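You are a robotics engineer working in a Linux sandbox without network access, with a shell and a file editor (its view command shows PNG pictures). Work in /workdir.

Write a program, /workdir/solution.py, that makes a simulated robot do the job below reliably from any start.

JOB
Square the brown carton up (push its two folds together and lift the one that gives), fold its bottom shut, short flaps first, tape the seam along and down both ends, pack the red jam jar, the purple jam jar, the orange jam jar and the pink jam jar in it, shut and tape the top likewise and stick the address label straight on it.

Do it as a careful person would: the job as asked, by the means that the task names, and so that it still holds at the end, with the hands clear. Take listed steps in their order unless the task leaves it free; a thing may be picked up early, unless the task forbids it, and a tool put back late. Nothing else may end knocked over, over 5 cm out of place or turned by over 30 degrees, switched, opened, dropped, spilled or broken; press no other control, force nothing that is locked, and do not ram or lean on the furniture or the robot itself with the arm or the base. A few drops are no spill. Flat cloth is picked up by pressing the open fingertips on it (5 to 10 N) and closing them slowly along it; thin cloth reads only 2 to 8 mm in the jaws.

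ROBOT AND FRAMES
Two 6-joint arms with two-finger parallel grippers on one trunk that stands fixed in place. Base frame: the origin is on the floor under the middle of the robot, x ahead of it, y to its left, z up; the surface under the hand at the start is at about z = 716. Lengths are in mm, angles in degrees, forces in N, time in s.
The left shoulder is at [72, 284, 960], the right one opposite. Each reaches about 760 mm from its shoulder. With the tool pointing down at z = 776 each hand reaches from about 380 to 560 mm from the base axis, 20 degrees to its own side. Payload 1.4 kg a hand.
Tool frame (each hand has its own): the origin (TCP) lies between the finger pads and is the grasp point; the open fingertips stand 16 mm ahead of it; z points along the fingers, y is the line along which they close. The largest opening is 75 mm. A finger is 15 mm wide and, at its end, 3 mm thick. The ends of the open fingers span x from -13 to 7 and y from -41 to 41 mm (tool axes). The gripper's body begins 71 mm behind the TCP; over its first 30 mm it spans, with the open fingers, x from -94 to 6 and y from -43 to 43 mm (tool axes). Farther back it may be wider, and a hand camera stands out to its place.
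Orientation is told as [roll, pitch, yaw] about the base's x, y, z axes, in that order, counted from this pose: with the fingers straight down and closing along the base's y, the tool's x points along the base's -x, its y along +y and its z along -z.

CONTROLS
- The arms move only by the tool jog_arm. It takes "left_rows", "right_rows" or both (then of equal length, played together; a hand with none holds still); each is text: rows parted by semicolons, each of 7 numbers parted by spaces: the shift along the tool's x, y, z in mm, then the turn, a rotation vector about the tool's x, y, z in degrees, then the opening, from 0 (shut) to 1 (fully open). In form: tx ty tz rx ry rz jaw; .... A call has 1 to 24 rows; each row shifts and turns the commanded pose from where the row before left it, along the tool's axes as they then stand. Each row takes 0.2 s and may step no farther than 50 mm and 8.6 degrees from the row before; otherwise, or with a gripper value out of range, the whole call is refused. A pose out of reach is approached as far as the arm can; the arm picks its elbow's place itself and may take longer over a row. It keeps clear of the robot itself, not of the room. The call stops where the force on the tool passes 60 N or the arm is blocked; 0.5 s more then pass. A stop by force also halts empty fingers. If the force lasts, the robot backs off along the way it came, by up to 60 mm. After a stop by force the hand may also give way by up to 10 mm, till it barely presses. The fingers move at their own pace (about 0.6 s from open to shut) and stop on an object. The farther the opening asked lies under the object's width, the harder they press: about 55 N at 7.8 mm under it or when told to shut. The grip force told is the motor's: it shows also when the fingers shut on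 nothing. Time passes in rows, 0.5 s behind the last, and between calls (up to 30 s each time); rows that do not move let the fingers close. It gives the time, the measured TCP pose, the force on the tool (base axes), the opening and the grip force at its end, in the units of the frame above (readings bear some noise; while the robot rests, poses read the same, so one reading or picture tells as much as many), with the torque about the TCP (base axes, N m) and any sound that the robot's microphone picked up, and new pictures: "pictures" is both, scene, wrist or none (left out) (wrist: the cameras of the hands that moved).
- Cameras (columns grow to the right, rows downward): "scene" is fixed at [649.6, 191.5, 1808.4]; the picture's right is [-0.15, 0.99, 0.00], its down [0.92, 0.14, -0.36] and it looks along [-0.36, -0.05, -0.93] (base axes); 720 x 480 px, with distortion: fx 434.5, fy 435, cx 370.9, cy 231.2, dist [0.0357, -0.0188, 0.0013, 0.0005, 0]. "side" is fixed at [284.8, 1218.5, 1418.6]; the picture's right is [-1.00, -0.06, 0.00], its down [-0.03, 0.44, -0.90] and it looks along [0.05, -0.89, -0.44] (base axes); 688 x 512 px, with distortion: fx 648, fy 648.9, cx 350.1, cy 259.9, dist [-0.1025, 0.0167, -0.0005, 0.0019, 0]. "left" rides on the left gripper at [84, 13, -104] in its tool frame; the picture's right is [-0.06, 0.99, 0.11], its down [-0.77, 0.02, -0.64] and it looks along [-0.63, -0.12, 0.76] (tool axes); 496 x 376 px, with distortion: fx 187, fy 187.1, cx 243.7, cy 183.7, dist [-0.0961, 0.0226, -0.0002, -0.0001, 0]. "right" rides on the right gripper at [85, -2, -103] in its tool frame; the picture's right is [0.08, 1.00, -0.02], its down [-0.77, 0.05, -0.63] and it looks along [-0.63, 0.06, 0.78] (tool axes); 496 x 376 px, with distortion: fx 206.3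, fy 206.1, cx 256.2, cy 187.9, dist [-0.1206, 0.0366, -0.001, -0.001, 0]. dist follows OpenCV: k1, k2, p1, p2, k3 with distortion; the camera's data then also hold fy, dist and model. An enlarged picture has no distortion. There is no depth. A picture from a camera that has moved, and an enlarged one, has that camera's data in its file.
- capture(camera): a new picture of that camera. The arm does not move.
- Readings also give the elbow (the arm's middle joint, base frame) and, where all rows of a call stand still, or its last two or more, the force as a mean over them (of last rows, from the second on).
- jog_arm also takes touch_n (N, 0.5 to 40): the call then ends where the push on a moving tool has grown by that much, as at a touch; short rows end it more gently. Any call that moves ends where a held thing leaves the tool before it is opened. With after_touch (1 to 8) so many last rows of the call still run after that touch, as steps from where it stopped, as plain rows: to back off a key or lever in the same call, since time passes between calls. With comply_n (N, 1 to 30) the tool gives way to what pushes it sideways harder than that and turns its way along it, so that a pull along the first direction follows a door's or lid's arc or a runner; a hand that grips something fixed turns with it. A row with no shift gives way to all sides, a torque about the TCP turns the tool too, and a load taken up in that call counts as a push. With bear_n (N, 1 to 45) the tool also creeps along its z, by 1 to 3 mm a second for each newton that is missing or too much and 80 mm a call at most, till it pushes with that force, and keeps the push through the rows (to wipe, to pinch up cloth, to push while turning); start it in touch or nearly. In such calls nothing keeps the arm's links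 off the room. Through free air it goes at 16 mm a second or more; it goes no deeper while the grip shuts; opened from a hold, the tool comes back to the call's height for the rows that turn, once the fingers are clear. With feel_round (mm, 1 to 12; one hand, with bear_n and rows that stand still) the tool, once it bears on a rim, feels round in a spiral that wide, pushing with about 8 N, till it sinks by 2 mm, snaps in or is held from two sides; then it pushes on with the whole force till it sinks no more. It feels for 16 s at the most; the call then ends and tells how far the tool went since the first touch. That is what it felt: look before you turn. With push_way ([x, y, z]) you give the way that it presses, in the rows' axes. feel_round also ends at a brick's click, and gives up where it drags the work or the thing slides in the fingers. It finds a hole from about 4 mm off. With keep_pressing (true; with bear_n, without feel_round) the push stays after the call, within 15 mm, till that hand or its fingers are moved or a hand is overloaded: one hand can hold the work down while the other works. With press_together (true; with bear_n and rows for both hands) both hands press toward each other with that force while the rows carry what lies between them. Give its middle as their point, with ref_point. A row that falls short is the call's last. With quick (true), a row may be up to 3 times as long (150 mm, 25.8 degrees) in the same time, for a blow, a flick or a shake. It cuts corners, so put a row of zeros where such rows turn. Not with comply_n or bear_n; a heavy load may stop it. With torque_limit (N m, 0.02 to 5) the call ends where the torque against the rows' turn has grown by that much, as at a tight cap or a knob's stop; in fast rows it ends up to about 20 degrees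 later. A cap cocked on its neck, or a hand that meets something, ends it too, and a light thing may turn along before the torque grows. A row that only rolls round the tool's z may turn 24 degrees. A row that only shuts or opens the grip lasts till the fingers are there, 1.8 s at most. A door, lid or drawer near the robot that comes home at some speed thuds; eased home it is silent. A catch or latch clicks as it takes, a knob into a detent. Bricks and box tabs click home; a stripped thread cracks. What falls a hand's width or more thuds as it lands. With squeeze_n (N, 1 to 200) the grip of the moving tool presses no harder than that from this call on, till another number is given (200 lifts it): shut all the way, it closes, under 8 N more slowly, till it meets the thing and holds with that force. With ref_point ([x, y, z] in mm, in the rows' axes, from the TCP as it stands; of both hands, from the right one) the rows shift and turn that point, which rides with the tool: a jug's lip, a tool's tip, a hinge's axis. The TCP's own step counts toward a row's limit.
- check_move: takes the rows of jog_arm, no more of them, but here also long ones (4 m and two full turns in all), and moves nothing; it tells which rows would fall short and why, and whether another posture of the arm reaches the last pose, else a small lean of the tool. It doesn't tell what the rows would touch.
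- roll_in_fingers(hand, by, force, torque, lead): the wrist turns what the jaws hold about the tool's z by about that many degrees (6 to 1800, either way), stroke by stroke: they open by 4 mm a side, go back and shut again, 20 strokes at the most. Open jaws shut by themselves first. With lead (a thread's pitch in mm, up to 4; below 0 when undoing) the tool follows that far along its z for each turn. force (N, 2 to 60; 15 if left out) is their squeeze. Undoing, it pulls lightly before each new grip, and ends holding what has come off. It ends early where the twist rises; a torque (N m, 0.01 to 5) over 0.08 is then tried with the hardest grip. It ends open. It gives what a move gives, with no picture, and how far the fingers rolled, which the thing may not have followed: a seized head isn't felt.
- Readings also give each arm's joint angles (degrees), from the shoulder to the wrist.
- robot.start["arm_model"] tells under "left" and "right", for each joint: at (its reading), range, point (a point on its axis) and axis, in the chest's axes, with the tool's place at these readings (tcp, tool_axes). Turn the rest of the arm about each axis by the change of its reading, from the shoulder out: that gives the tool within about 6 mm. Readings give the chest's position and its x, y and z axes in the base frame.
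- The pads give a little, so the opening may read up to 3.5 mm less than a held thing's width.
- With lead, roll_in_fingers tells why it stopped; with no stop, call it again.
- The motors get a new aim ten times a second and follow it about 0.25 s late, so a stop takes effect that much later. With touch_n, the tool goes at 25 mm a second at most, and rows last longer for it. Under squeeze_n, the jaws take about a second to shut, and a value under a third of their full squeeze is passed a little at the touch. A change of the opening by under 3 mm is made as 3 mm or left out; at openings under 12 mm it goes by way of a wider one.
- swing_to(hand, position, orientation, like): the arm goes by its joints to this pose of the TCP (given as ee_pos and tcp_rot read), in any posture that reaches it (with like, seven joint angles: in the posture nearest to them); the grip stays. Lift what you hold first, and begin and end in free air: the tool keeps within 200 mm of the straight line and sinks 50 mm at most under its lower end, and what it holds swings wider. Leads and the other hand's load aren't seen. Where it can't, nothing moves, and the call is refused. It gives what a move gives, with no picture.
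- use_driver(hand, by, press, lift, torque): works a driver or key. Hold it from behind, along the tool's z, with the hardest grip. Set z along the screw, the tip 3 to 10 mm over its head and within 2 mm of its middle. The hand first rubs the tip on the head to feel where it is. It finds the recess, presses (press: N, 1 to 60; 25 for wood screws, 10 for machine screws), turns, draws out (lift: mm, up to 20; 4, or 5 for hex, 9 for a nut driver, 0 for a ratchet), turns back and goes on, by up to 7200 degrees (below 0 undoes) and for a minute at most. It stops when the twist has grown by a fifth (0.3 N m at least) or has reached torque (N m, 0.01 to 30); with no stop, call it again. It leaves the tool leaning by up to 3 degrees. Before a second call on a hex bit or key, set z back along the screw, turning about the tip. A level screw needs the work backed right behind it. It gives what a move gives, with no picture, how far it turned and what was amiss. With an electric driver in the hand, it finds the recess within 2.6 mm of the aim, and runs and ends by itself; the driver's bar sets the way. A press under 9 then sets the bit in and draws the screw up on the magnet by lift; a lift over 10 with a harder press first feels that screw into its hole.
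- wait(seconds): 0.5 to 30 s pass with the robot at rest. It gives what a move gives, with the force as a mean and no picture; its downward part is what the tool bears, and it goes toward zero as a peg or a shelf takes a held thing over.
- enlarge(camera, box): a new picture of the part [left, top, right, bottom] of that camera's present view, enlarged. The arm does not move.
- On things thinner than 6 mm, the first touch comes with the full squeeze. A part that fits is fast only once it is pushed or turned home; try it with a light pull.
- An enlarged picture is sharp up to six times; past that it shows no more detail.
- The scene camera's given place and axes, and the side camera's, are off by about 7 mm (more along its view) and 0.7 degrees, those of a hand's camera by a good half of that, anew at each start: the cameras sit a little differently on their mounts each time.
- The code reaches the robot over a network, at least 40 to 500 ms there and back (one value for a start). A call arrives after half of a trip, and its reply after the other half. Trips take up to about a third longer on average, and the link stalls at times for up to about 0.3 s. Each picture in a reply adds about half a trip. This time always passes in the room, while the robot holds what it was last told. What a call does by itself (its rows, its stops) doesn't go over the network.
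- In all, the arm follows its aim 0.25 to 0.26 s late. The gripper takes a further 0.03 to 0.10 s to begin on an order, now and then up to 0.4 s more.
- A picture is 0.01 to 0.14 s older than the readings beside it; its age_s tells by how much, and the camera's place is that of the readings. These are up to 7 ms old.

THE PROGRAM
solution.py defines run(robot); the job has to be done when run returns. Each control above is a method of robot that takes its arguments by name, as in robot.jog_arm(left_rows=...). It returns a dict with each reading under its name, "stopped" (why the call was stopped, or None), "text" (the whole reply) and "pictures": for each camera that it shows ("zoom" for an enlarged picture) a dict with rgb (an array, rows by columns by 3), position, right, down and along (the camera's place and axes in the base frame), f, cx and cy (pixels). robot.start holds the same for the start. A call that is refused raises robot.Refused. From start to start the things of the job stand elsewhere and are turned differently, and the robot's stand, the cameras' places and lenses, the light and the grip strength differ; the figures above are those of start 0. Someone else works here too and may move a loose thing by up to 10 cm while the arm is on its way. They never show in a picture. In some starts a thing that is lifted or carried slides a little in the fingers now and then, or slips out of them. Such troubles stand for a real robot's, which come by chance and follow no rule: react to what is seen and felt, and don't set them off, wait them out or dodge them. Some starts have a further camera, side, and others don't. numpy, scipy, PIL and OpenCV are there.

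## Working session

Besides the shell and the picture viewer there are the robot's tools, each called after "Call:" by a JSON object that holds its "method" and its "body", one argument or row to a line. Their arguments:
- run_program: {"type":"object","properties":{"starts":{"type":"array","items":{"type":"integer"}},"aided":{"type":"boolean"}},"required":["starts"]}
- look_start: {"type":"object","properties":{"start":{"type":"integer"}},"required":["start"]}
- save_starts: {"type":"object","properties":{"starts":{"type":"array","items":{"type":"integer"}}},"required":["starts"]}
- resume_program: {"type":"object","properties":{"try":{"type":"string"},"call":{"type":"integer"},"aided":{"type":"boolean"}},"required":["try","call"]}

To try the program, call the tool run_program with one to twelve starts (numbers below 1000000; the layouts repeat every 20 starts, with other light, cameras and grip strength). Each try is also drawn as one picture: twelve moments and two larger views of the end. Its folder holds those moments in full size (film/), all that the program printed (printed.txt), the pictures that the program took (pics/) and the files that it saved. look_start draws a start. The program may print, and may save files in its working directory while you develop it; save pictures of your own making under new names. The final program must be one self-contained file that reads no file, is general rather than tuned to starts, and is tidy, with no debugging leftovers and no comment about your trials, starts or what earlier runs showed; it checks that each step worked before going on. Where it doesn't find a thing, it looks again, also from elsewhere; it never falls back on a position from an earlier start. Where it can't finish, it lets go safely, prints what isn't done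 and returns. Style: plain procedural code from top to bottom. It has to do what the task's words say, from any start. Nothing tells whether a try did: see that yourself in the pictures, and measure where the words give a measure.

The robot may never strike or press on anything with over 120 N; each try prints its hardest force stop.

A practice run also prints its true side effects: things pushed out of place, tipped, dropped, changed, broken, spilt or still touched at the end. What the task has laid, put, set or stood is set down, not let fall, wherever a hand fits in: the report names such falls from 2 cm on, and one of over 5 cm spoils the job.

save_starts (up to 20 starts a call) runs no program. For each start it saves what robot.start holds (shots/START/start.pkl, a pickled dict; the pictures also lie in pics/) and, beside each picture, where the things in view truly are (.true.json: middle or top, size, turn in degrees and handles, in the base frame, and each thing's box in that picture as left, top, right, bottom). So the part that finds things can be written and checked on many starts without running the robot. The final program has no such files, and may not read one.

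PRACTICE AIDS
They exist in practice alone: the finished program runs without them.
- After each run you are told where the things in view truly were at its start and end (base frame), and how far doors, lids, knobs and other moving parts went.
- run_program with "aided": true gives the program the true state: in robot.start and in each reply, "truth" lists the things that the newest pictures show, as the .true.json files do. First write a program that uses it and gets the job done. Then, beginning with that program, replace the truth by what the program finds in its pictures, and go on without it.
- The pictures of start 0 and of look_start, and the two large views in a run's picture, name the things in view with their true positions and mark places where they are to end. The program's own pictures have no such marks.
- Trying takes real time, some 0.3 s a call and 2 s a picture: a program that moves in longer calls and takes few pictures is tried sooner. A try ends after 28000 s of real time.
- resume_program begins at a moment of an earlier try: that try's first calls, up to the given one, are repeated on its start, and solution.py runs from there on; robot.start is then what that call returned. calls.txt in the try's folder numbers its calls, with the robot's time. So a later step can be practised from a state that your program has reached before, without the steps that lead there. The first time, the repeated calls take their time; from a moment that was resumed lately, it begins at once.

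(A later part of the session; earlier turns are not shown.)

View /workdir/out/a.png

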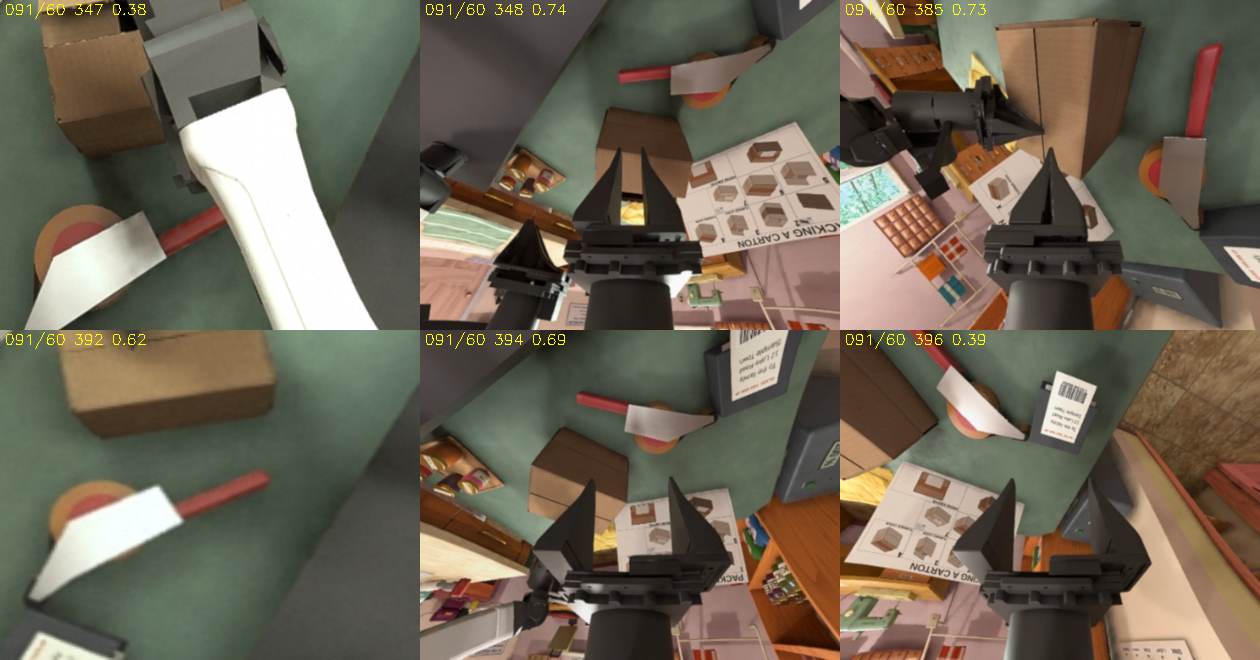

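```bash
cd /workdir && ls src dev && wc -l src/*.py && cat src/k_job.py src/h_tape.py
```

```text
dev:
aid.py
beam.py
c1.py
cals.py
coll.py
d1.py
d2.py
d3.py
devlib.py
devlib2.py
dg.py
dr
dry.py
dry2.py
e1.py
e10.py
e11.py
e12.py
e13.py
e14.py
e15.py
e2.py
e20.py
e21.py
e3.py
e4.py
e5.py
e6.py
e7.py
e8.py
e9.py
ed.py
f
f1.py
f2.py
f3.py
fit1.py
fit2.py
fit3.py
fit4.py
fit5.py
fr.py
fs.py
g.py
geo.py
grid.py
gun0.py
j1.py
l
lib.py
ln.py
m.py
maps.py
mont.py
off.py
p1.py
p2.py
p3.py
rs
s1.py
s2.py
s3.py
s4.py
s5.py
s6.py
s7.py
snd.py
sq.py
steps.py
stiff.py
sy
synth.txt
t
t0.py
t1.py
t2.py
t3.py
t4.py
t5.py
t6.py
t7.py
tip.py
tip2.py
tl.py
tr.py
trg.py
v.py
ver
vz.py
whole.txt

src:
a_arm.py
b_motion.py
c_vision.py
d_survey.py
e_plan.py
f_square.py
g_fold.py
h_tape.py
i_pack.py
j_label.py
k_job.py
   202 src/a_arm.py
   331 src/b_motion.py
   431 src/c_vision.py
   165 src/d_survey.py
   144 src/e_plan.py
   173 src/f_square.py
   400 src/g_fold.py
   193 src/h_tape.py
   192 src/i_pack.py
   124 src/j_label.py
   106 src/k_job.py
  2461 total


# ---------------------------------------------------------------- the job

def look_round(robot):
    """Finds all things, and chooses where the carton is to stand and the gun to lie in the meantime."""
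    get_to_know_arms(robot)
    take_stock(robot)
    note_carton(S["carton"])
    S["spot"], most = work_spot()
    log("spot", fm(S["spot"]), round(most))  #DEV
    S["park"], most = gun_park()
    log("park", fm(S["park"]), round(most))  #DEV
    S["gun's home"] = S["gun"]


def ready_gun(robot):
    """Lays the gun out of the work's way, and so that it can be taken for taping."""
    take_gun(robot, False)
    lay_gun(robot, False, S["park"])


def shut_and_tape(robot):
    tried = S["failures"] > 0
    if tried:
        see_flaps(robot)
    set_right(robot)
    if (tried or flap([LEFT, RIGHT]).max() > 4) and flap([FAR, NEAR]).min() < 8 and flap([LEFT, RIGHT]).min() > -20:
        spread_long_flaps(robot)
    fold_flaps(robot)
    tape_seam(robot)
    if not is_shut(robot):
        raise Trouble("the flaps are not shut")


def ready_carton(robot):
    set_right(robot)
    open_wide(robot)


def return_gun(robot):
    home = S["gun's home"]
    take_gun(robot, False)
    lay_gun(robot, False, home + min(short_of_room(home), 35) * X)
    see_gun(robot)
    log("gun back", fm(S["gun"] - home))  #DEV
    if norm((S["gun"] - home)[:2]) > 45 or abs(wrap(S["gun"][2] - home[2])) > 20:
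        raise Trouble("the tape gun is not back in its place")


def clear_hand(robot, hand):
    """Eases the hands off what they press on. Then one of them puts back what it carries and draws away."""
    move(robot, *[(*pose(one), None) for one in HANDS], or_less=True)
    if S["load"][hand][1].any() and opening(hand) < 8:
        let_loose(hand)
    if hand in S["taken"]:
        work(robot, ROOM, [hold(hand, fingertip(hand) + 60 * UP, pose(hand)[1])], or_less=True)
        reach(robot, ROOM, shifted(S["taken"][hand], 40 * UP), step=22)
        work(robot, ROOM, S["taken"][hand], step=8, or_less=True)
        let_loose(hand)
    free = [hold(hand, fingertip(hand), pose(hand)[1], min(opening(hand) / 75 + 0.25, 1.0))]
    work(robot, ROOM, free, free, free, *[shifted(free, from_beam(hand) + rise * UP, 30) for rise in (40, 100)], or_less=True)


def let_go(robot):
    for hand in sorted(HANDS, key=lambda hand: hand in S["taken"]):
        for _ in range(2):
            try:
                clear_hand(robot, hand)
                break
            except (Trouble, robot.Refused) as trouble:
                print("The %s hand could not be cleared: %s." % (hand, trouble))


STEPS = [("find the things", look_round),
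         ("lay the tape gun ready", ready_gun),
         ("square the carton up", square_up),
         ("stand the carton up", stand_up),
         ("shut and tape the bottom", shut_and_tape),
         ("turn the carton over", turn_over),
         ("set the carton ready", ready_carton),
         *[("pack the %s jam jar" % colour, lambda robot, colour=colour: pack_jar(robot, colour)) for colour in JAMS],
         ("shut and tape the top", shut_and_tape),
         ("put the tape gun back", return_gun),
         ("lay the label on", lay_label),
         ("press the label down", press_label)]


def run(robot):
    robot = begin(robot)  #DEV
    wake(robot)
    for k, (name, step) in enumerate(STEPS):
        log("=====", k, name, round(time.time() - DEV["t0"]))  #DEV
        for failures in range(5):
            S["failures"] = failures
            try:
                step(robot)
                break
            except (Trouble, robot.Refused) as trouble:
                print("Could not %s: %s." % (name, trouble))
                log("TROUBLE", trouble, where(trouble))  #DEV
                let_go(robot)
        else:
            return print("Not done: %s." % ", ".join(name for name, _ in STEPS[k:]))
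    print("The carton is packed, taped and labelled.")
    log("===== ALL DONE", round(time.time() - DEV["t0"]))  #DEV


# ---------------------------------------------------------------- the tape gun

def gun_grasp(for_taping, jaw):
    """The left hand on the gun's handle. For taping it has to sit the other way round, for which the gun must lie across the arm's way."""
    point, R = (vec(-44, -17, -3), lean(X, 8, X)) if for_taping else (vec(-44, -17, 5), lean(X, 3, -X))
    return [hold("left", point, R, jaw, at=0 * X)]


def gun_in_hand(for_taping):
    """The gun's frame in the tool's axes, as a grasp should leave it."""
    _, point, R, *_ = gun_grasp(for_taping, 0.0)[0]
    return -point @ R, R.T


def see_gun(robot):
    S["gun"] = search(robot, "tape gun", find_gun, "left")
    S["things"]["gun"] = gun_boxes(S["gun"])
    return lying(S["gun"], GUN_HEIGHT)


def slide_gun(robot, by):
    """Slides the gun under a fingertip on its hub, for places where the robot's beam is in the way of a grasp."""
    def finger(along=0.0, down=0.0, onward=0.0):
        middle, A = lying(S["gun"], GUN_HEIGHT)
        point = middle + A @ HUB + 26 * UP + by * along - 12 * unit(by)
        return [hold("left", point, outward("left", point), 0.0, unit(by) * onward - UP * down)]

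    reach(robot, ROOM, shifted(finger(), 70 * UP))
    see_gun(robot)
    reach(robot, ROOM, shifted(finger(), 70 * UP))
    work(robot, ROOM, shifted(finger(), 30 * UP), finger(), finger(0, 20), finger(0, 20, 12), finger(1, 20, 12), finger(1, 15), finger(1),
         shifted(finger(1), 70 * UP), step=9)
    peek_gun(robot, "slid")  #DEV
    see_gun(robot)


def short_of_room(place):
    """How much farther out than at a place the gun has to lie for the hand to get round its handle."""
    return next((out for out in range(0, 100, 5) if ease(moved(lying(place + out * X, GUN_HEIGHT), gun_grasp(False, 1.0)), S["things"]) > 8), 0)


def take_gun(robot, for_taping):
    if not for_taping and short_of_room(S["gun"]):
        slide_gun(robot, (short_of_room(S["gun"]) + 15) * X)
    around = gun_grasp(for_taping, 1.0)
    frame = approach(robot, lying(S["gun"], GUN_HEIGHT), shifted(around, 75 * UP), see_gun)
    work(robot, frame, shifted(around, 50 * UP), around)
    grip(robot, 0.0)
    if not 12 < opening("left") < 32:
        raise Trouble("the tape gun was missed")
    S["in hand"] = origin, A = gun_in_hand(for_taping)
    S["things"].pop("gun")
    take_up(frame, gun_grasp(for_taping, 0.0), np.column_stack([origin + GUN_BALLS[:, :3] @ A.T, GUN_BALLS[:, 3]]), 4, origin + A @ vec(16, -15, 0))
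    work(robot, frame, shifted(gun_grasp(for_taping, 0.0), 40 * UP))
    peek_gun(robot, "taken")  #DEV


def lay_gun(robot, for_taping, place):
    frame = lying(place, GUN_HEIGHT)
    reach(robot, frame, shifted(gun_grasp(for_taping, 0.0), 40 * UP), step=22)
    work(robot, frame, gun_grasp(for_taping, 0.0), step=8)
    let_loose("left")
    work(robot, frame, gun_grasp(for_taping, 0.0))
    grip(robot, 0.8)
    work(robot, frame, shifted(gun_grasp(for_taping, 0.8), 75 * UP))
    S["gun"], S["things"]["gun"] = place, gun_boxes(place)
    peek_gun(robot, "laid")  #DEV


def roller_hold(x, z, slant, push=0 * X, y=0.0):
    """The gun with its roller at a place over the seam, its nose slanting down and back."""
    origin, A = S["in hand"]
    nose, back = -vec(cos(slant), 0, sin(slant)), vec(-sin(slant), 0, cos(slant))
    return [hold("left", vec(x, y, z), np.column_stack([nose, back, np.cross(nose, back)]) @ A.T, 0.0, vec(*push), origin + A @ (ROLLER + vec(0, -2.5, 2)))]


def tape_ran():
    """Whether tape was heard to come off the roll, and not to part, since this was last asked."""
    heard, S["heard"] = S["heard"], []
    return "rip" in heard and "snap" not in heard


def tape_near_half(robot, frame):
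    """Rolls the tape up the near wall and on to the middle of the seam.
    Gives the carton's frame as the roller felt it, and whether the tape ran on the wall and on the seam."""
    home_in(robot, frame, roller_hold(-100, 90, 76, y=70) + roller_hold(-135, 75, 74, y=35), step=15)
    home_in(robot, frame, roller_hold(-135, 45, 76, y=20) + roller_hold(-134, 8, 78))
    frame = home_in(robot, frame, roller_hold(-121, 8, 82) + roller_hold(-115.5, 8, 82, (5, 0, 0)), X)
    peek_gun(robot, "press", frame)  #DEV
    S["heard"].clear()
    home_in(robot, frame, roller_hold(-115.5, 20, 82, (5.5, 0, 1)) + roller_hold(-115.5, 42, 80, (5, 0, 1))
            + roller_hold(-112, 60, 75, (3, 0, 0.5)) + roller_hold(-90, 66, 73), step=6)
    on_wall = (S["heard"][-2:] == ["rip"] * 2) | tape_ran()
    frame = home_in(robot, frame, roller_hold(-87, 62, 74, (0.5, 0, -6)) + roller_hold(-42, 62, 76, (0.5, 0, -6)), UP, step=6)
    peek_gun(robot, "half", frame)  #DEV
    return frame, on_wall, tape_ran()


def tape_far_half(robot, frame):
    """Rolls the tape on to the seam's end and down the far wall, and tips the gun till its blade cuts. Tells whether it did."""
    frame = home_in(robot, frame, roller_hold(30, 62, 65, (0.5, 0, -6)) + roller_hold(55, 62, 50, (0.5, 0, -6)), UP, degrees=3)
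    home_in(robot, frame, roller_hold(88, 62, 32, (0, 0, -5)) + roller_hold(108, 62, 30, (0, 0, -2)) + roller_hold(124, 56, 30) + roller_hold(124, 40, 30), degrees=3)
    on_top = tape_ran()
    frame = home_in(robot, frame, roller_hold(115.5, 39, 32, (-5, 0, -1)), X)
    peek_gun(robot, "wall", frame)  #DEV
    S["heard"] = [sound for sound in S["heard"] if sound != "rip"]
    work(robot, frame, roller_hold(115.5, 24, 32, (-5, 0, -1)), step=8)
    whole = on_top and "snap" not in S["heard"]
    home_in(robot, frame, roller_hold(115.5, 10, 32, (-5, 0, -1)))
    whole, S["heard"] = whole and S["heard"][:1] == ["rip"], S["heard"][-1:]
    for slant in (50, 56, 62, 68):
        if "snap" not in S["heard"]:
            work(robot, frame, roller_hold(115.5, 12, slant, (-5, 0, -1)), step=8, degrees=3)
    peek_gun(robot, "cut", frame)  #DEV
    work(robot, frame, roller_hold(115.5, 12, 50), roller_hold(140, 15, 45), roller_hold(140, 100, 45), step=8)
    return whole and "snap" in S["heard"]


def tape_seam(robot):
    """Lays one strip of tape up the near wall, along the seam and down the far wall. The right hand holds the carton and makes way for it."""
    making_way = [seam_holder(16), seam_holder(0), shifted(seam_holder(0), vec(8, -10, 15)), shifted(side_holder(0), vec(20, 0, 15)), side_holder(0), side_holder(14)]
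    for off in (0, 0, 6, -6):
        middle, A = see_standing(robot, (), ("left",))
        take_gun(robot, True)
        reach(robot, (middle, A), roller_hold(-60, 100, 78, y=170), step=25)
        frame, whole, on_seam = tape_near_half(robot, (middle + off * A[:, 1], A))
        if on_seam:
            work(robot, (middle, A), *making_way, step=8)
            whole &= tape_far_half(robot, frame)
            work(robot, frame, roller_hold(20, 150, 60, y=170), step=25)
        else:
            work(robot, frame, roller_hold(-42, 62, 76), roller_hold(-42, 100, 90), roller_hold(-60, 100, 78, y=170))
        lay_gun(robot, True, S["park"])
        if on_seam and whole:
            return work(robot, frame, side_holder(0), shifted(side_holder(0), vec(0, -50, 70)))
        if on_seam:
            work(robot, see_standing(robot, (), ("left",)), *making_way[::-1], step=8)
    raise Trouble("the tape did not run from end to end")


# ---------------------------------------------------------------- turning the carton over

def turn_over(robot):
    """Lifts the carton by two points under its middle of mass, so that its bottom swings down, and sets it down on that."""
    frame = approach(robot, carton_frame(), wall_clamp(-25, 90, 0, 40), see_standing)
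    goal = lying(S["spot"], 0)
    work(robot, frame, wall_clamp(-25, -60, 0, 30), wall_clamp(-25, -60, 0), wall_clamp(-25, -60, 5), step=10)
    work(robot, goal, wall_clamp(-45, 190, 5, 0, 0.5), step=10)
    robot.wait(seconds=3)
    work(robot, goal, wall_clamp(-45, 165, 5), wall_clamp(-10, 140, 5), wall_clamp(25, 106, 5), step=6)
    work(robot, goal, wall_clamp(25, 110, 0), wall_clamp(25, 115, 0, 35), wall_clamp(25, 230, 0, 45))
    note_carton(resting(lying(S["spot"], ON_BOTTOM)[0], (S["spot"][2], 90, 0), 90, 90, np.zeros(4)))
    watch_carton(robot)
    frame, feeler = see_standing(robot), [hold("right", vec(-35, -20, ON_FLAPS - 18), lean(X, 15, -X))]
    swing(robot, aside("left"))
    reach(robot, frame, shifted(feeler, 60 * UP))
    work(robot, frame, feeler, step=8)
    shut = lag_of(frame, *feeler)[2] < -11
    log("feeler", fm(lag_of(frame, *feeler)))  #DEV
    work(robot, frame, shifted(feeler, 60 * UP))
    if shut:
        note_carton(resting(frame[0] + (ON_FLAPS - ON_BOTTOM) * UP, (S["carton"][YAW], 90, 0), 90, 0, np.full(4, 90)))
        raise Trouble("the carton has not turned over")


# ---------------------------------------------------------------- where to work

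def work_spot():
    """Where on the table the standing carton can be folded, taped and turned over."""
    S["in hand"] = gun_in_hand(True)
    stages = [[far_pinch(0.7)], shifted([near_folder(0, 0)], -30 * X), shifted([left_folder(0, 0)], 30 * Y), shifted(right_bender(0, 0.6), 0, 30),
              right_bender(46, 0.0), [both_holder(5), near_holder(90, 6)], [left_folder(90, 11), right_finger(90, 9, 50)], side_holder(14)]
    stages += [roller_hold(*at) for at in ((-130, 75, 78, 0 * X, 35), (-125, 5, 82), (-20, 62, 76), (128, 62, 30), (128, -3, 32), (115, -3, 54))]
    stages += [roller_hold(*at) + seam_holder(16) for at in ((-113, 48, 79), (-134, 8, 78))]
    stages = [moved((height * UP, np.eye(3)), stage) for height in (ON_FLAPS, ON_BOTTOM) for stage in stages]
    bulk = grid(np.linspace(-104, 104, 5), np.linspace(-79, 79, 4), (0, 60, 170), [10])
    places = grid(np.arange(380, 480, 10), np.arange(-130, 170, 10), np.arange(16, 50, 4))
    return best_place(places, bulk, stages, ("carton",), norm((places - (425, -40, 28)) * (1, 0.4, 3)) / 10)


def gun_park():
    """Where the gun can lie across the left arm's way, clear of the carton as it is squared up and as it stands."""
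    bulk = np.vstack([GUN_BALLS + (0, 0, GUN_HEIGHT, 0), [(*point, 0) for point in (HUB, ROLLER, vec(-10, -15, 0))]])
    stages = [shifted(gun_grasp(for_taping, 0.8), height * UP) for for_taping in (False, True) for height in (GUN_HEIGHT, 100)]
    places = grid(np.arange(200, 620, 16), np.arange(100, 640, 16), np.r_[-132:-30:8, 40:140:8])
    del S["things"]["gun"]
    middle, A = lying(squaring_place()[0], 60)
    S["things"]["work"] = [(middle + 20 * A[:, 0], A, vec(235, 130, 60)), (*lying(S["spot"] - (0, 0, 6), 100), vec(125, 100, 100))]
    best = best_place(places, bulk, stages, (), norm(places - S["gun"]) / 40, -10)
    S["things"].update(work=[], gun=gun_boxes(S["gun"]))
    return best
```

```bash
cd /workdir && cat src/c_vision.py
```

```text
# ---------------------------------------------------------------- pictures

def look(robot, camera, around=None, reach=250.0):
    """A picture with all that is needed to measure in it; the scene camera can enlarge the part around a point."""
    if around is None:
        picture = robot.capture(camera=camera)["pictures"][camera]
    else:
        whole = S["scene"]
        pixels = project(whole, around + reach * np.vstack([np.eye(3), -np.eye(3)]) @ whole["axes"].T)
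        box = np.clip([pixels.min(axis=0), pixels.max(axis=0)], 0, whole["rgb"].shape[1::-1])
        picture = robot.enlarge(camera=camera, box=[int(edge) for edge in box.ravel()])["pictures"]["zoom"]
    view = {"camera": camera, "rgb": picture["rgb"], "middle": vec(picture["cx"], picture["cy"]),
            "focal": vec(picture["f"], picture.get("fy", picture["f"])), "dist": vec(*picture.get("dist", np.zeros(5))),
            "told": (vec(*picture["position"]), np.column_stack([picture[key] for key in ("right", "down", "along")])),
            "arms": {hand: (motor_angles(hand), opening(hand) / 75) for hand in HANDS}}
    keep_view(view)  #DEV
    return develop(view)


def camera_pose(view):
    """Where a camera truly was, by what is known of the joints' and the mounts' errors."""
    camera, (eye, A) = view["camera"], view["told"]
    eye, A = eye + A @ S["mount"][camera][:3], A @ from_rotvec(S["mount"][camera][3:])
    if camera in HANDS:
        q = view["arms"][camera][0]
        (told, true), (T, R) = forward(camera, np.array([q, q + misread(camera, q)]))
        eye, A = rectified(camera, eye, A)
        eye, A = true + R @ T.T @ (eye - told), R @ T.T @ A
    return eye, A


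def develop(view):
    """Adds the camera's true pose, the arms, and the colours as they differ from the table's."""
    view["eye"], view["axes"] = camera_pose(view)
    spheres = np.vstack([balls(hand, q + misread(hand, q), jaw) for hand, (q, jaw) in view["arms"].items()])
    view["balls"] = spheres[norm(spheres[:, :3] - view["eye"]) > spheres[:, 3] + 30]
    light = np.log(cv2.GaussianBlur(view["rgb"].astype(np.float32), (0, 0), 0.8) + 4)
    hues = np.dstack([light[..., 0] - light[..., 1], light[..., 1] - light[..., 2], light.mean(axis=2)])
    view["tint"] = S["tint"].get(view["camera"], vec(-0.07, 0.2, 4.6))
    seen = sample(hues, project(view, table_grid(np.arange(280, 620, 8), np.arange(-400, 500, 8))))
    seen = seen[np.abs(seen - view["tint"]) @ vec(1, 0.3, 0.1) < (0.1 if view["camera"] in S["tint"] else 0.3)]
    if len(seen) > 300:
        cool = seen[:, 0] - seen[:, 1] / 3
        view["tint"] = np.median(seen[np.abs(cool - np.percentile(cool, 25)) < 0.04], axis=0)
    view["hues"] = hues - view["tint"]
    return view


def table_grid(xs, ys, height=0.0):
    return np.stack(np.meshgrid(xs, ys, [S["table"] + height], indexing="ij"), axis=-1)[:, :, 0]


def project(view, points):
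    """The pixels of points; not a number for those behind the camera or far to its side."""
    d = (points - view["eye"]) @ view["axes"]
    depth = np.where(d[..., 2] > 0.38 * norm(d), d[..., 2], np.nan)
    x, y, (k1, k2, p1, p2, k3) = d[..., 0] / depth, d[..., 1] / depth, view["dist"]
    r = x * x + y * y
    g = 1 + r * (k1 + r * (k2 + r * k3))
    bent = np.stack([x * g + 2 * p1 * x * y + p2 * (r + 2 * x * x), y * g + p1 * (r + 2 * y * y) + 2 * p2 * x * y], axis=-1)
    return view["middle"] + view["focal"] * bent


def sample(image, pixels):
    """An image's values at a grid of pixels; not a number outside it."""
    pixels = np.nan_to_num(pixels, nan=-9).astype(np.float32)
    return cv2.remap(image.astype(np.float32, copy=False), pixels[..., 0], pixels[..., 1], cv2.INTER_LINEAR, borderValue=(np.nan,) * 3)


def hidden(view, points, spare=3.0):
    """Which points an arm hides."""
    rays, middles = points - view["eye"], view["balls"][:, :3] - view["eye"]
    along = unit(rays) @ middles.T
    nearest = np.clip(along, 0, norm(rays)[..., None])
    return (norm(middles) ** 2 - 2 * along * nearest + nearest ** 2 < (view["balls"][:, 3] + spare) ** 2).any(axis=-1)


def in_sight(view, points):
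    pixels = project(view, points)
    return ((pixels > 4) & (pixels < vec(*view["rgb"].shape[1::-1]) - 5)).all(axis=-1) & ~hidden(view, points)


# Each colour test is above zero for its colour.

def brown(hues):
    return np.minimum(hues[..., 0] / 0.35, (hues[..., 0] + hues[..., 1]) / 0.58) - 0.5


def card(hues):
    return np.minimum(brown(hues), 0.65 - hues[..., 1])


def green(hues):
    return np.minimum(0.085 - np.abs(hues[..., 0] - hues[..., 1] / 3), 0.3 - np.abs(hues[..., 1])) * 6


def red(hues):
    return np.minimum(hues[..., 0] - 0.55, hues[..., 0] - hues[..., 1] - 0.48)


def yellow(hues):
    return hues[..., 1] - 0.6


def gold(hues):
    return np.minimum(hues[..., 1] - hues[..., 0] - 0.2, 0.55 - hues[..., 0])


def white(hues):
    return np.minimum(hues[..., 2] - 0.22, 0.3 - np.abs(hues[..., 0] + hues[..., 1]))


# ---------------------------------------------------------------- finding things

CELL = 4.0
MAP_X, MAP_Y = np.arange(60, 900, CELL), np.arange(-720, 760, CELL)


def from_above(view, colour, height=0.0):
    """A map of the table as if all in view lay at one height: 1 for the colour, -1 for others, 0 where it isn't seen."""
    points = table_grid(MAP_X, MAP_Y, height)
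    return (np.nan_to_num(np.clip(8 * colour(sample(view["hues"], project(view, points))), -1, 1)) * ~hidden(view, points)).astype(np.float32)


def stamp(shape, yaw, reach):
    """A shape, given as a function of its own x and y, drawn on the map's cells."""
    x, y = np.mgrid[-reach:reach + 1:CELL, -reach:reach + 1:CELL]
    return shape(x * cos(yaw) + y * sin(yaw), y * cos(yaw) - x * sin(yaw)).astype(np.float32)


def oblong(x, y, length, width):
    return 1.0 * ((np.abs(x) < length / 2) & (np.abs(y) < width / 2))


def best_match(seen, shape, yaws, reach):
    """How well a shape of signed weights fits a map at best (1 is perfect), and its x, y and yaw there."""
    found = []
    for yaw in yaws:
        weights = stamp(shape, yaw, reach)
        _, score, _, (j, i) = cv2.minMaxLoc(cv2.filter2D(seen, -1, weights / np.abs(weights).sum(), borderType=cv2.BORDER_CONSTANT))
        found.append((score, MAP_X[i], MAP_Y[j], yaw))
    score, *place = max(found)
    return score, vec(*place)


def pierced(view, points, slabs):
    """Which rays from the camera through the points meet a slab."""
    middles, A, halves = slabs
    start = np.einsum("sj,sjk->sk", view["eye"] - middles, A)
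    way = np.einsum("nj,sjk->nsk", points - view["eye"], A) + 1e-9
    one, two = (-halves - start) / way, (halves - start) / way
    return (np.maximum(np.minimum(one, two).max(axis=2), 0) < np.maximum(one, two).min(axis=2)).any(axis=1)


def covered(view, slabs, spare=4.0, height=0.0):
    """A map of where slabs hide the table, or a level above it."""
    points = table_grid(MAP_X, MAP_Y, height)
    return pierced(view, points.reshape(-1, 3), (*slabs[:2], slabs[2] + spare)).reshape(points.shape[:2])


def on_slabs(slabs, which, local):
    return slabs[0][which] + np.einsum("njk,nk->nj", slabs[1][which], local)


def outline_marks(view, colour, slabs, reach):
    """Points on the slabs' outline, each with the nearest edge of the image across it: slab, place on it, normal, pixel."""
    rim = [(k, *(side * np.eye(3)[1 - run]), *np.eye(3)[run], t)
           for k, half in enumerate(slabs[2]) for run in (0, 1) for side in (1, -1)
           for t in np.linspace(-half[run], half[run], 3 + int(half[run] / 4.5))[1:-1]]
    rim = np.array(rim)
    which, out, run = rim[:, 0].astype(int), rim[:, 1:4], rim[:, 4:7]
    local = out * slabs[2][which] + run * rim[:, 7:]
    across = unit(np.cross(np.einsum("nj,njk->nk", on_slabs(slabs, which, local) - view["eye"], slabs[1][which]), run))
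    across *= np.sign((across * out).sum(axis=1))[:, None]
    local[:, 2] = np.sign(across[:, 2]) * slabs[2][which, 2]
    points, beside = on_slabs(slabs, which, local), on_slabs(slabs, which, local + across / 4)
    keep = in_sight(view, points) & ~pierced(view, beside, slabs) & ~pierced(view, on_slabs(slabs, which, local + 5 * across), slabs)
    which, local, run, points, beside = which[keep], local[keep], run[keep], points[keep], beside[keep]
    if not keep.any():
        return which, local, np.zeros((0, 2)), np.zeros((0, 2))
    pixels = project(view, points)
    normal = unit(project(view, on_slabs(slabs, which, local + run)) - pixels)[:, ::-1] * (1, -1)
    normal *= 4 * ((project(view, beside) - pixels) * normal).sum(axis=1)[:, None]
    steps = np.linspace(-reach, reach, 41)
    values = colour(sample(view["hues"], pixels[:, None] + steps[:, None] * normal[:, None]))
    before, after = values[:, :-1], values[:, 1:]
    edges = np.where((before > 0) & (after <= 0), steps[:-1] + before / (before - after + 1e-9) * reach / 20, np.inf)
    edge = edges[np.arange(len(edges)), np.abs(edges).argmin(axis=1)]
    pixels += np.where(np.isfinite(edge), edge, np.nan)[:, None] * normal
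    steps = np.linspace(-4, 4, 17)
    for _ in range(2):
        hues = sample(view["hues"], pixels[:, None] + steps[:, None] * unit(normal)[:, None])
        fall = np.maximum(-np.diff(np.clip(colour(hues) + 0.5, 0, 1.3) * np.exp(hues[..., 2])), 1e-4) ** 3
        pixels += (fall @ (steps[1:] - 0.25) / fall.sum(axis=1))[:, None] * unit(normal)
    return which, local, normal, pixels


def misfit(view, slabs, marks):
    """How many millimetres each mark lies outside its edge."""
    which, local, normal, pixels = marks
    return ((project(view, on_slabs(slabs, which, local)) - pixels) * normal).sum(axis=1) / (normal ** 2).sum(axis=1)


def fit(views, colour, model, guess, doubt, reaches):
    """Fits the numbers of a model of slabs to the outline of a colour. Gives them, their covariance and the share of the outline found."""
    numbers, free = guess.astype(float), np.flatnonzero(doubt)
    for reach in reaches:
        marks = [outline_marks(view, colour, model(numbers), reach) for view in views]

        def misses(trial):
            slabs = model(trial)
            return np.concatenate([misfit(view, slabs, found) for view, found in zip(views, marks)])

        miss = misses(numbers)
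        slopes = np.column_stack([misses(numbers + 0.1 * np.eye(len(guess))[k]) - miss for k in free]) / 0.1
        seen = np.isfinite(slopes).all(axis=1)
        miss, slopes, change = miss[seen], slopes[seen], np.zeros(len(free))
        for width in (reach, reach / 2, reach / 3, reach / 4, reach / 4):
            weighted = slopes.T / (1 + ((miss + slopes @ change) / width) ** 2) ** 2 / (2 + reach)
            cover = np.linalg.inv(weighted @ slopes + np.diag(1 / doubt[free] ** 2))
            change = -cover @ (weighted @ miss + (numbers - guess)[free] / doubt[free] ** 2)
        numbers[free] += change
    draw_fit(views, model(numbers), marks)  #DEV
    return numbers, cover, (np.abs(miss + slopes @ change) < 2.5).sum() / max(len(seen), 12)


# ---------------------------------------------------------------- the carton

# The carton's numbers: the middle of its front wall, its turn (yaw, tip, roll), the angle between its walls,
# and the angles of the bottom flaps and the top flaps on the front, right, back and left wall.
PLACE, YAW, TIP, ROLL, SKEW, BOTTOM, TOP = slice(0, 3), 3, 4, 5, 6, slice(7, 11), slice(11, 15)
CARD = 3.5
HALF_LONG, HALF_SHORT, HALF_HIGH, FLAP = 101.75, 76.75, 48.2, 76.2


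def carton_axes(numbers):
    return about(2, numbers[YAW]) @ about(0, numbers[TIP]) @ about(1, numbers[ROLL])


def carton_slabs(numbers):
    """The four walls and eight flaps as middles, axes and half sizes."""
    skew = numbers[SKEW]
    rise, long, short = vec(cos(skew), 0, sin(skew)), 100 + sin(skew) * CARD / 2, 75 + sin(skew) * CARD / 2
    layer = UP * CARD * max(cos(skew), 0) ** 2
    middles = np.array([0 * X, long * X + short * rise, 2 * short * rise + layer, short * rise - long * X + layer])
    A = about(1, -vec(0, skew, 180, 180 + skew))
    widths, hinges = vec(100, 75, 100, 75), HALF_HIGH - vec(0, 3.8, 0, 3.8)
    slabs = [(middles, A, np.column_stack([widths, hinges, np.full(4, CARD / 2)]))]
    for end, angles in ((-1, numbers[BOTTOM]), (1, numbers[TOP])):
        F = A @ about(0, end * angles)
        slabs.append((middles + end * (hinges[:, None] * Y + FLAP / 2 * F[..., 1]), F,
                      np.column_stack([widths - 3, np.full(4, FLAP / 2), np.full(4, CARD / 2)])))
    middles, A, halves = map(np.concatenate, zip(*slabs))
    return numbers[PLACE] + middles @ carton_axes(numbers).T, carton_axes(numbers) @ A, halves


def upper_face(numbers):
    """The upper face of the flat carton, as slabs without thickness."""
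    middles, A, halves = (part[[2, 3, 6, 7, 10, 11]] for part in carton_slabs(numbers))
    return middles + UP * CARD / 2, A, halves * (1, 1, 0.01)


def find_flat_carton(view):
    """The numbers of the flat carton in a picture of the whole table, or None."""
    score, (x, y, yaw) = best_match(from_above(view, card), lambda x, y: 3 * oblong(x, y, 350, 249) - 2 * oblong(x, y, 382, 281),
                                    np.arange(-150, -30, 3), 240)
    if score < 0.5:
        return None
    guess = np.r_[x - 75 * cos(yaw), y - 75 * sin(yaw), S["table"] + CARD / 2, yaw, 0, 0, 2, np.zeros(8)]
    return fit([view], brown, upper_face, guess, np.r_[20, 20, 0, 5, np.zeros(11)], (16, 10))[0]


# ---------------------------------------------------------------- the other things

# In the tape gun's own axes: x from the handle to the nose, z up as it lies, counted from the middle of the tape's width.
GUN_HEIGHT, HUB, HANDLE, ROLLER = 25.0, vec(37, 11, 0), vec(-91, -17, 0), vec(142, -48, 0)
GUN_BALLS = np.array([(x, -17, 0, 17) for x in range(-145, -20, 24)] + [(37 + 27 * cos(k), 11 + 27 * sin(k), 2, 30) for k in range(0, 360, 45)]
                     + [(-25, -20, -8, 20), (70, -42, -8, 20), (105, -25, 0, 24), (128, -52, 0, 25), (138, -42, 0, 22)], float)
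FEEDER_HEIGHT, TRAY_FLOOR = 75.0, 5.5
JAR_SHAPE = 2.84       # a jar's height over its lid's radius


def joined(*parts):
    return tuple(map(np.concatenate, zip(*parts)))


def slab(middle, A, half):
    return middle[None], A[None], vec(*half)[None]


def disc(middle, radius, A=np.eye(3)):
    return np.tile(middle, (8, 1)), A @ about(2, np.arange(0, 180, 22.5)), np.tile(vec(radius, radius / 5, 0.1), (8, 1))


def lying(place, height):
    """The middle and axes of a thing at x, y and yaw on the table."""
    return vec(*place[:2], S["table"] + height), about(2, place[2])


def gun_red(middle, A):
    return joined(slab(middle + A @ HANDLE, A, (66, 11.5, 10)), disc(middle + A @ (HUB + 25 * UP), 36.5, A))


def gun_boxes(place):
    middle, A = lying(place, GUN_HEIGHT)
    return [(middle + A @ at, A, half) for at, half in ((HANDLE, vec(68, 14, 16)), (HUB, vec(52, 52, 33)), (vec(115, -40, 0), vec(40, 32, 28)))]


def find_gun(robot, view):
    def shape(x, y):
        off = np.hypot(x - HUB[0], y - HUB[1])
        return 1.5 * (off < 36) - 0.5 * (off < 52) + 2 * oblong(x + 91, y + 17, 130, 24) - 0.5 * oblong(x + 91, y + 17, 150, 56)

    score, place = best_match(from_above(view, red, 38), shape, np.arange(-180, 180, 5), 172)
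    if score > 0.55:
        near = look(robot, "scene", lying(place, 30)[0], 190) if view["camera"] == "scene" else view
        place, cover, share = fit([near], red, lambda x: gun_red(*lying(x, GUN_HEIGHT)), place, vec(10, 10, 5), (10, 5, 3))
        log("gun", fm(place, 1), "%.2f %.2f %.2f" % (score, share, cover[2, 2]))  #DEV
        return place if share > 0.6 and cover[2, 2] < 1 else None


def find_label(robot, view, height=FEEDER_HEIGHT, around=None):
    """The label's place at a height; once it has been seen, it is sought only around where it should be."""
    seen, around = from_above(view, white, height), S.get("label") if around is None else around
    if around is not None:
        seen[norm(table_grid(MAP_X, MAP_Y)[..., :2] - around[:2]) > 185] = -1
    score, place = best_match(seen, lambda x, y: 1.7 * oblong(x, y, 114, 76) - 0.7 * oblong(x, y, 146, 112), np.arange(-85, 95, 5), 96)
    if score > 0.55:
        near = look(robot, "scene", lying(place, height)[0], 120) if view["camera"] == "scene" else view
        place, _, share = fit([near], white, lambda x: slab(*lying(x, height), (57, 38, 0.1)), place, vec(10, 10, 5), (8, 4, 3))
        log("label", fm(place, 1), "%.2f %.2f" % (score, share))  #DEV
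        return place if share > 0.72 else None


def feeder_boxes(place):
    middle, A = lying(place, FEEDER_HEIGHT)
    return [(middle + A @ vec(26, 0, -38), A, vec(60, 61, 38)), (middle, A, vec(57, 38, 1))]


def tray_boxes(place):
    return [(*lying(place, 8), vec(place[3], place[3], 16) / 2)]


def find_tray(_, view):
    seen = -from_above(view, green, 10) * (S["on table"] > 0)
    seen[covered(view, carton_slabs(S["carton"])) | (MAP_Y > 100)] = -1
    found = []
    for size in range(172, 220, 8):
        score, place = best_match(seen, lambda x, y: 4 * oblong(x, y, size, size) - 3 * oblong(x, y, size + 28, size + 28), np.arange(-45, 45, 3), 168)
        found.append((score, *place, size - 8))
    log("tray", fm(max(found), 2))  #DEV
    return vec(*max(found)[1:]) if max(found)[0] > 0.5 else None


def find_lids(view, around, reach, height, radii=np.arange(21, 28, 0.5), clearness=0.48):
    """The round edges of a lid's size near a place, as x, y, z and radius, the clearest first."""
    steps, (x, y), found = np.arange(-reach, reach + 1.0), np.mgrid[-30:31, -30:31], []
    points = table_grid(around[0] + steps, around[1] + steps, height)
    light = cv2.GaussianBlur(np.log(sample(view["rgb"], project(view, points)) + 10), (0, 0), 0.6)
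    edges = np.nan_to_num(((np.gradient(light, axis=0) + 1j * np.gradient(light, axis=1)) ** 2).sum(axis=2))
    edges /= np.abs(edges) + 0.01
    for radius in radii:
        ring = np.exp(-(np.hypot(x, y) - radius) ** 2 + 2j * np.arctan2(y, x))
        score = (cv2.filter2D(edges.real, -1, ring.real) + cv2.filter2D(edges.imag, -1, ring.imag)) / np.abs(ring).sum()
        peaks = (score > clearness) & (score == cv2.dilate(score, np.ones((9, 9))))
        found += [(value, *point, radius) for value, point in zip(score[peaks], points[peaks])]
    lids = []
    for value, *lid in sorted(found, reverse=True):
        if all(norm(known[:2] - lid[:2]) > 40 for known in lids):
            tell_lid(view, value, lid)  #DEV
            lids.append(vec(*lid))
    return lids


def largest_patch(mask):
    """The corners, in x and y, of the hull round a map's largest patch."""
    patch = max(cv2.findContours(mask.astype(np.uint8), cv2.RETR_EXTERNAL, cv2.CHAIN_APPROX_SIMPLE)[0], key=cv2.contourArea, default=None)
    if patch is None or cv2.contourArea(patch) * CELL ** 2 < 12000:
        return np.zeros((0, 2))
    return cv2.approxPolyDP(cv2.convexHull(patch), 2, True)[:, 0, ::-1] * CELL + (MAP_X[0], MAP_Y[0])


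def find_placard(view, known):
    """A box that holds the placard, leaning back from the line of its foot."""
    pale = from_above(view, lambda hues: np.minimum(hues[..., 0] - hues[..., 1] / 3 - 0.05, -yellow(hues))) > 0
    pale &= ~known & (S["on table"] > 8) & (MAP_X > 500)[:, None]
    corners = largest_patch(cv2.morphologyEx(cv2.medianBlur(pale.astype(np.uint8), 7), cv2.MORPH_OPEN, np.ones((7, 7))))
    sides = [(one, two) for one, two in zip(corners, np.roll(corners, 1, axis=0)) if abs(one[1] - two[1]) > 180]
    if not sides:
        return [(vec(800, 0, S["table"]), np.eye(3), vec(200, 600, 280))]
    one, two = sorted(min(sides, key=lambda side: side[0][0] + side[1][0]), key=lambda corner: corner[1])
    A = about(2, atan(*(two - one)[::-1]) - 90) @ about(1, 15)
    return [(vec(*(one + two) / 2, S["table"]) + A @ vec(60, 0, 150), A, vec(60, norm(two - one) / 2 + 15, 150))]


def find_cloth(view):
    corners = largest_patch((from_above(view, yellow) > 0) & (S["on table"] > 0) & (MAP_X > 500)[:, None])
    if len(corners) < 3:
        return []
    middle, size, yaw = cv2.minAreaRect(corners.astype(np.float32))
    return [(*lying((*middle, yaw), 8), vec(*size, 16) / 2)]


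def find_bench():
    """A box for the higher furniture that begins at the table's right end."""
    top = table_grid(MAP_X, MAP_Y)[S["on table"] > 0]
    right, left = (top[np.abs(top[:, 1] - y) < CELL, 0].min() for y in (-250, 350))
    A = about(2, atan(right - left, 600))
    return [(A @ vec(400, (top @ A)[:, 1].min() - 295, S["table"]), A, vec(700, 300, 175))]


def distance_inside(mask):
    inner, outer = (cv2.distanceTransform(part.astype(np.uint8), cv2.DIST_L2, 5) for part in (mask, ~mask))
    return (inner - outer) * CELL


def on_map(chart, points):
    i, j = (np.clip(np.rint((points[..., k] - axis[0]) / CELL).astype(int), 0, len(axis) - 1) for k, axis in enumerate((MAP_X, MAP_Y)))
    return chart[i, j]


def find_table(view):
    """A map of how far each place lies inside the table's edge."""
    bare = cv2.medianBlur(from_above(view, green), 3) > 0
    count, labels, sizes, _ = cv2.connectedComponentsWithStats(cv2.morphologyEx(bare.astype(np.uint8), cv2.MORPH_OPEN, np.ones((3, 3))))
    middle = np.unique(labels[(MAP_X > 300) & (MAP_X < 650)][:, np.abs(MAP_Y) < 380])
    bare = np.isin(labels, [k for k in middle if k and sizes[k, cv2.CC_STAT_AREA] > 300])
    hull = cv2.fillConvexPoly(np.zeros(bare.shape, np.uint8), cv2.convexHull(np.argwhere(bare)[:, ::-1].astype(np.int32)), 1)
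    return distance_inside(hull > 0)
```

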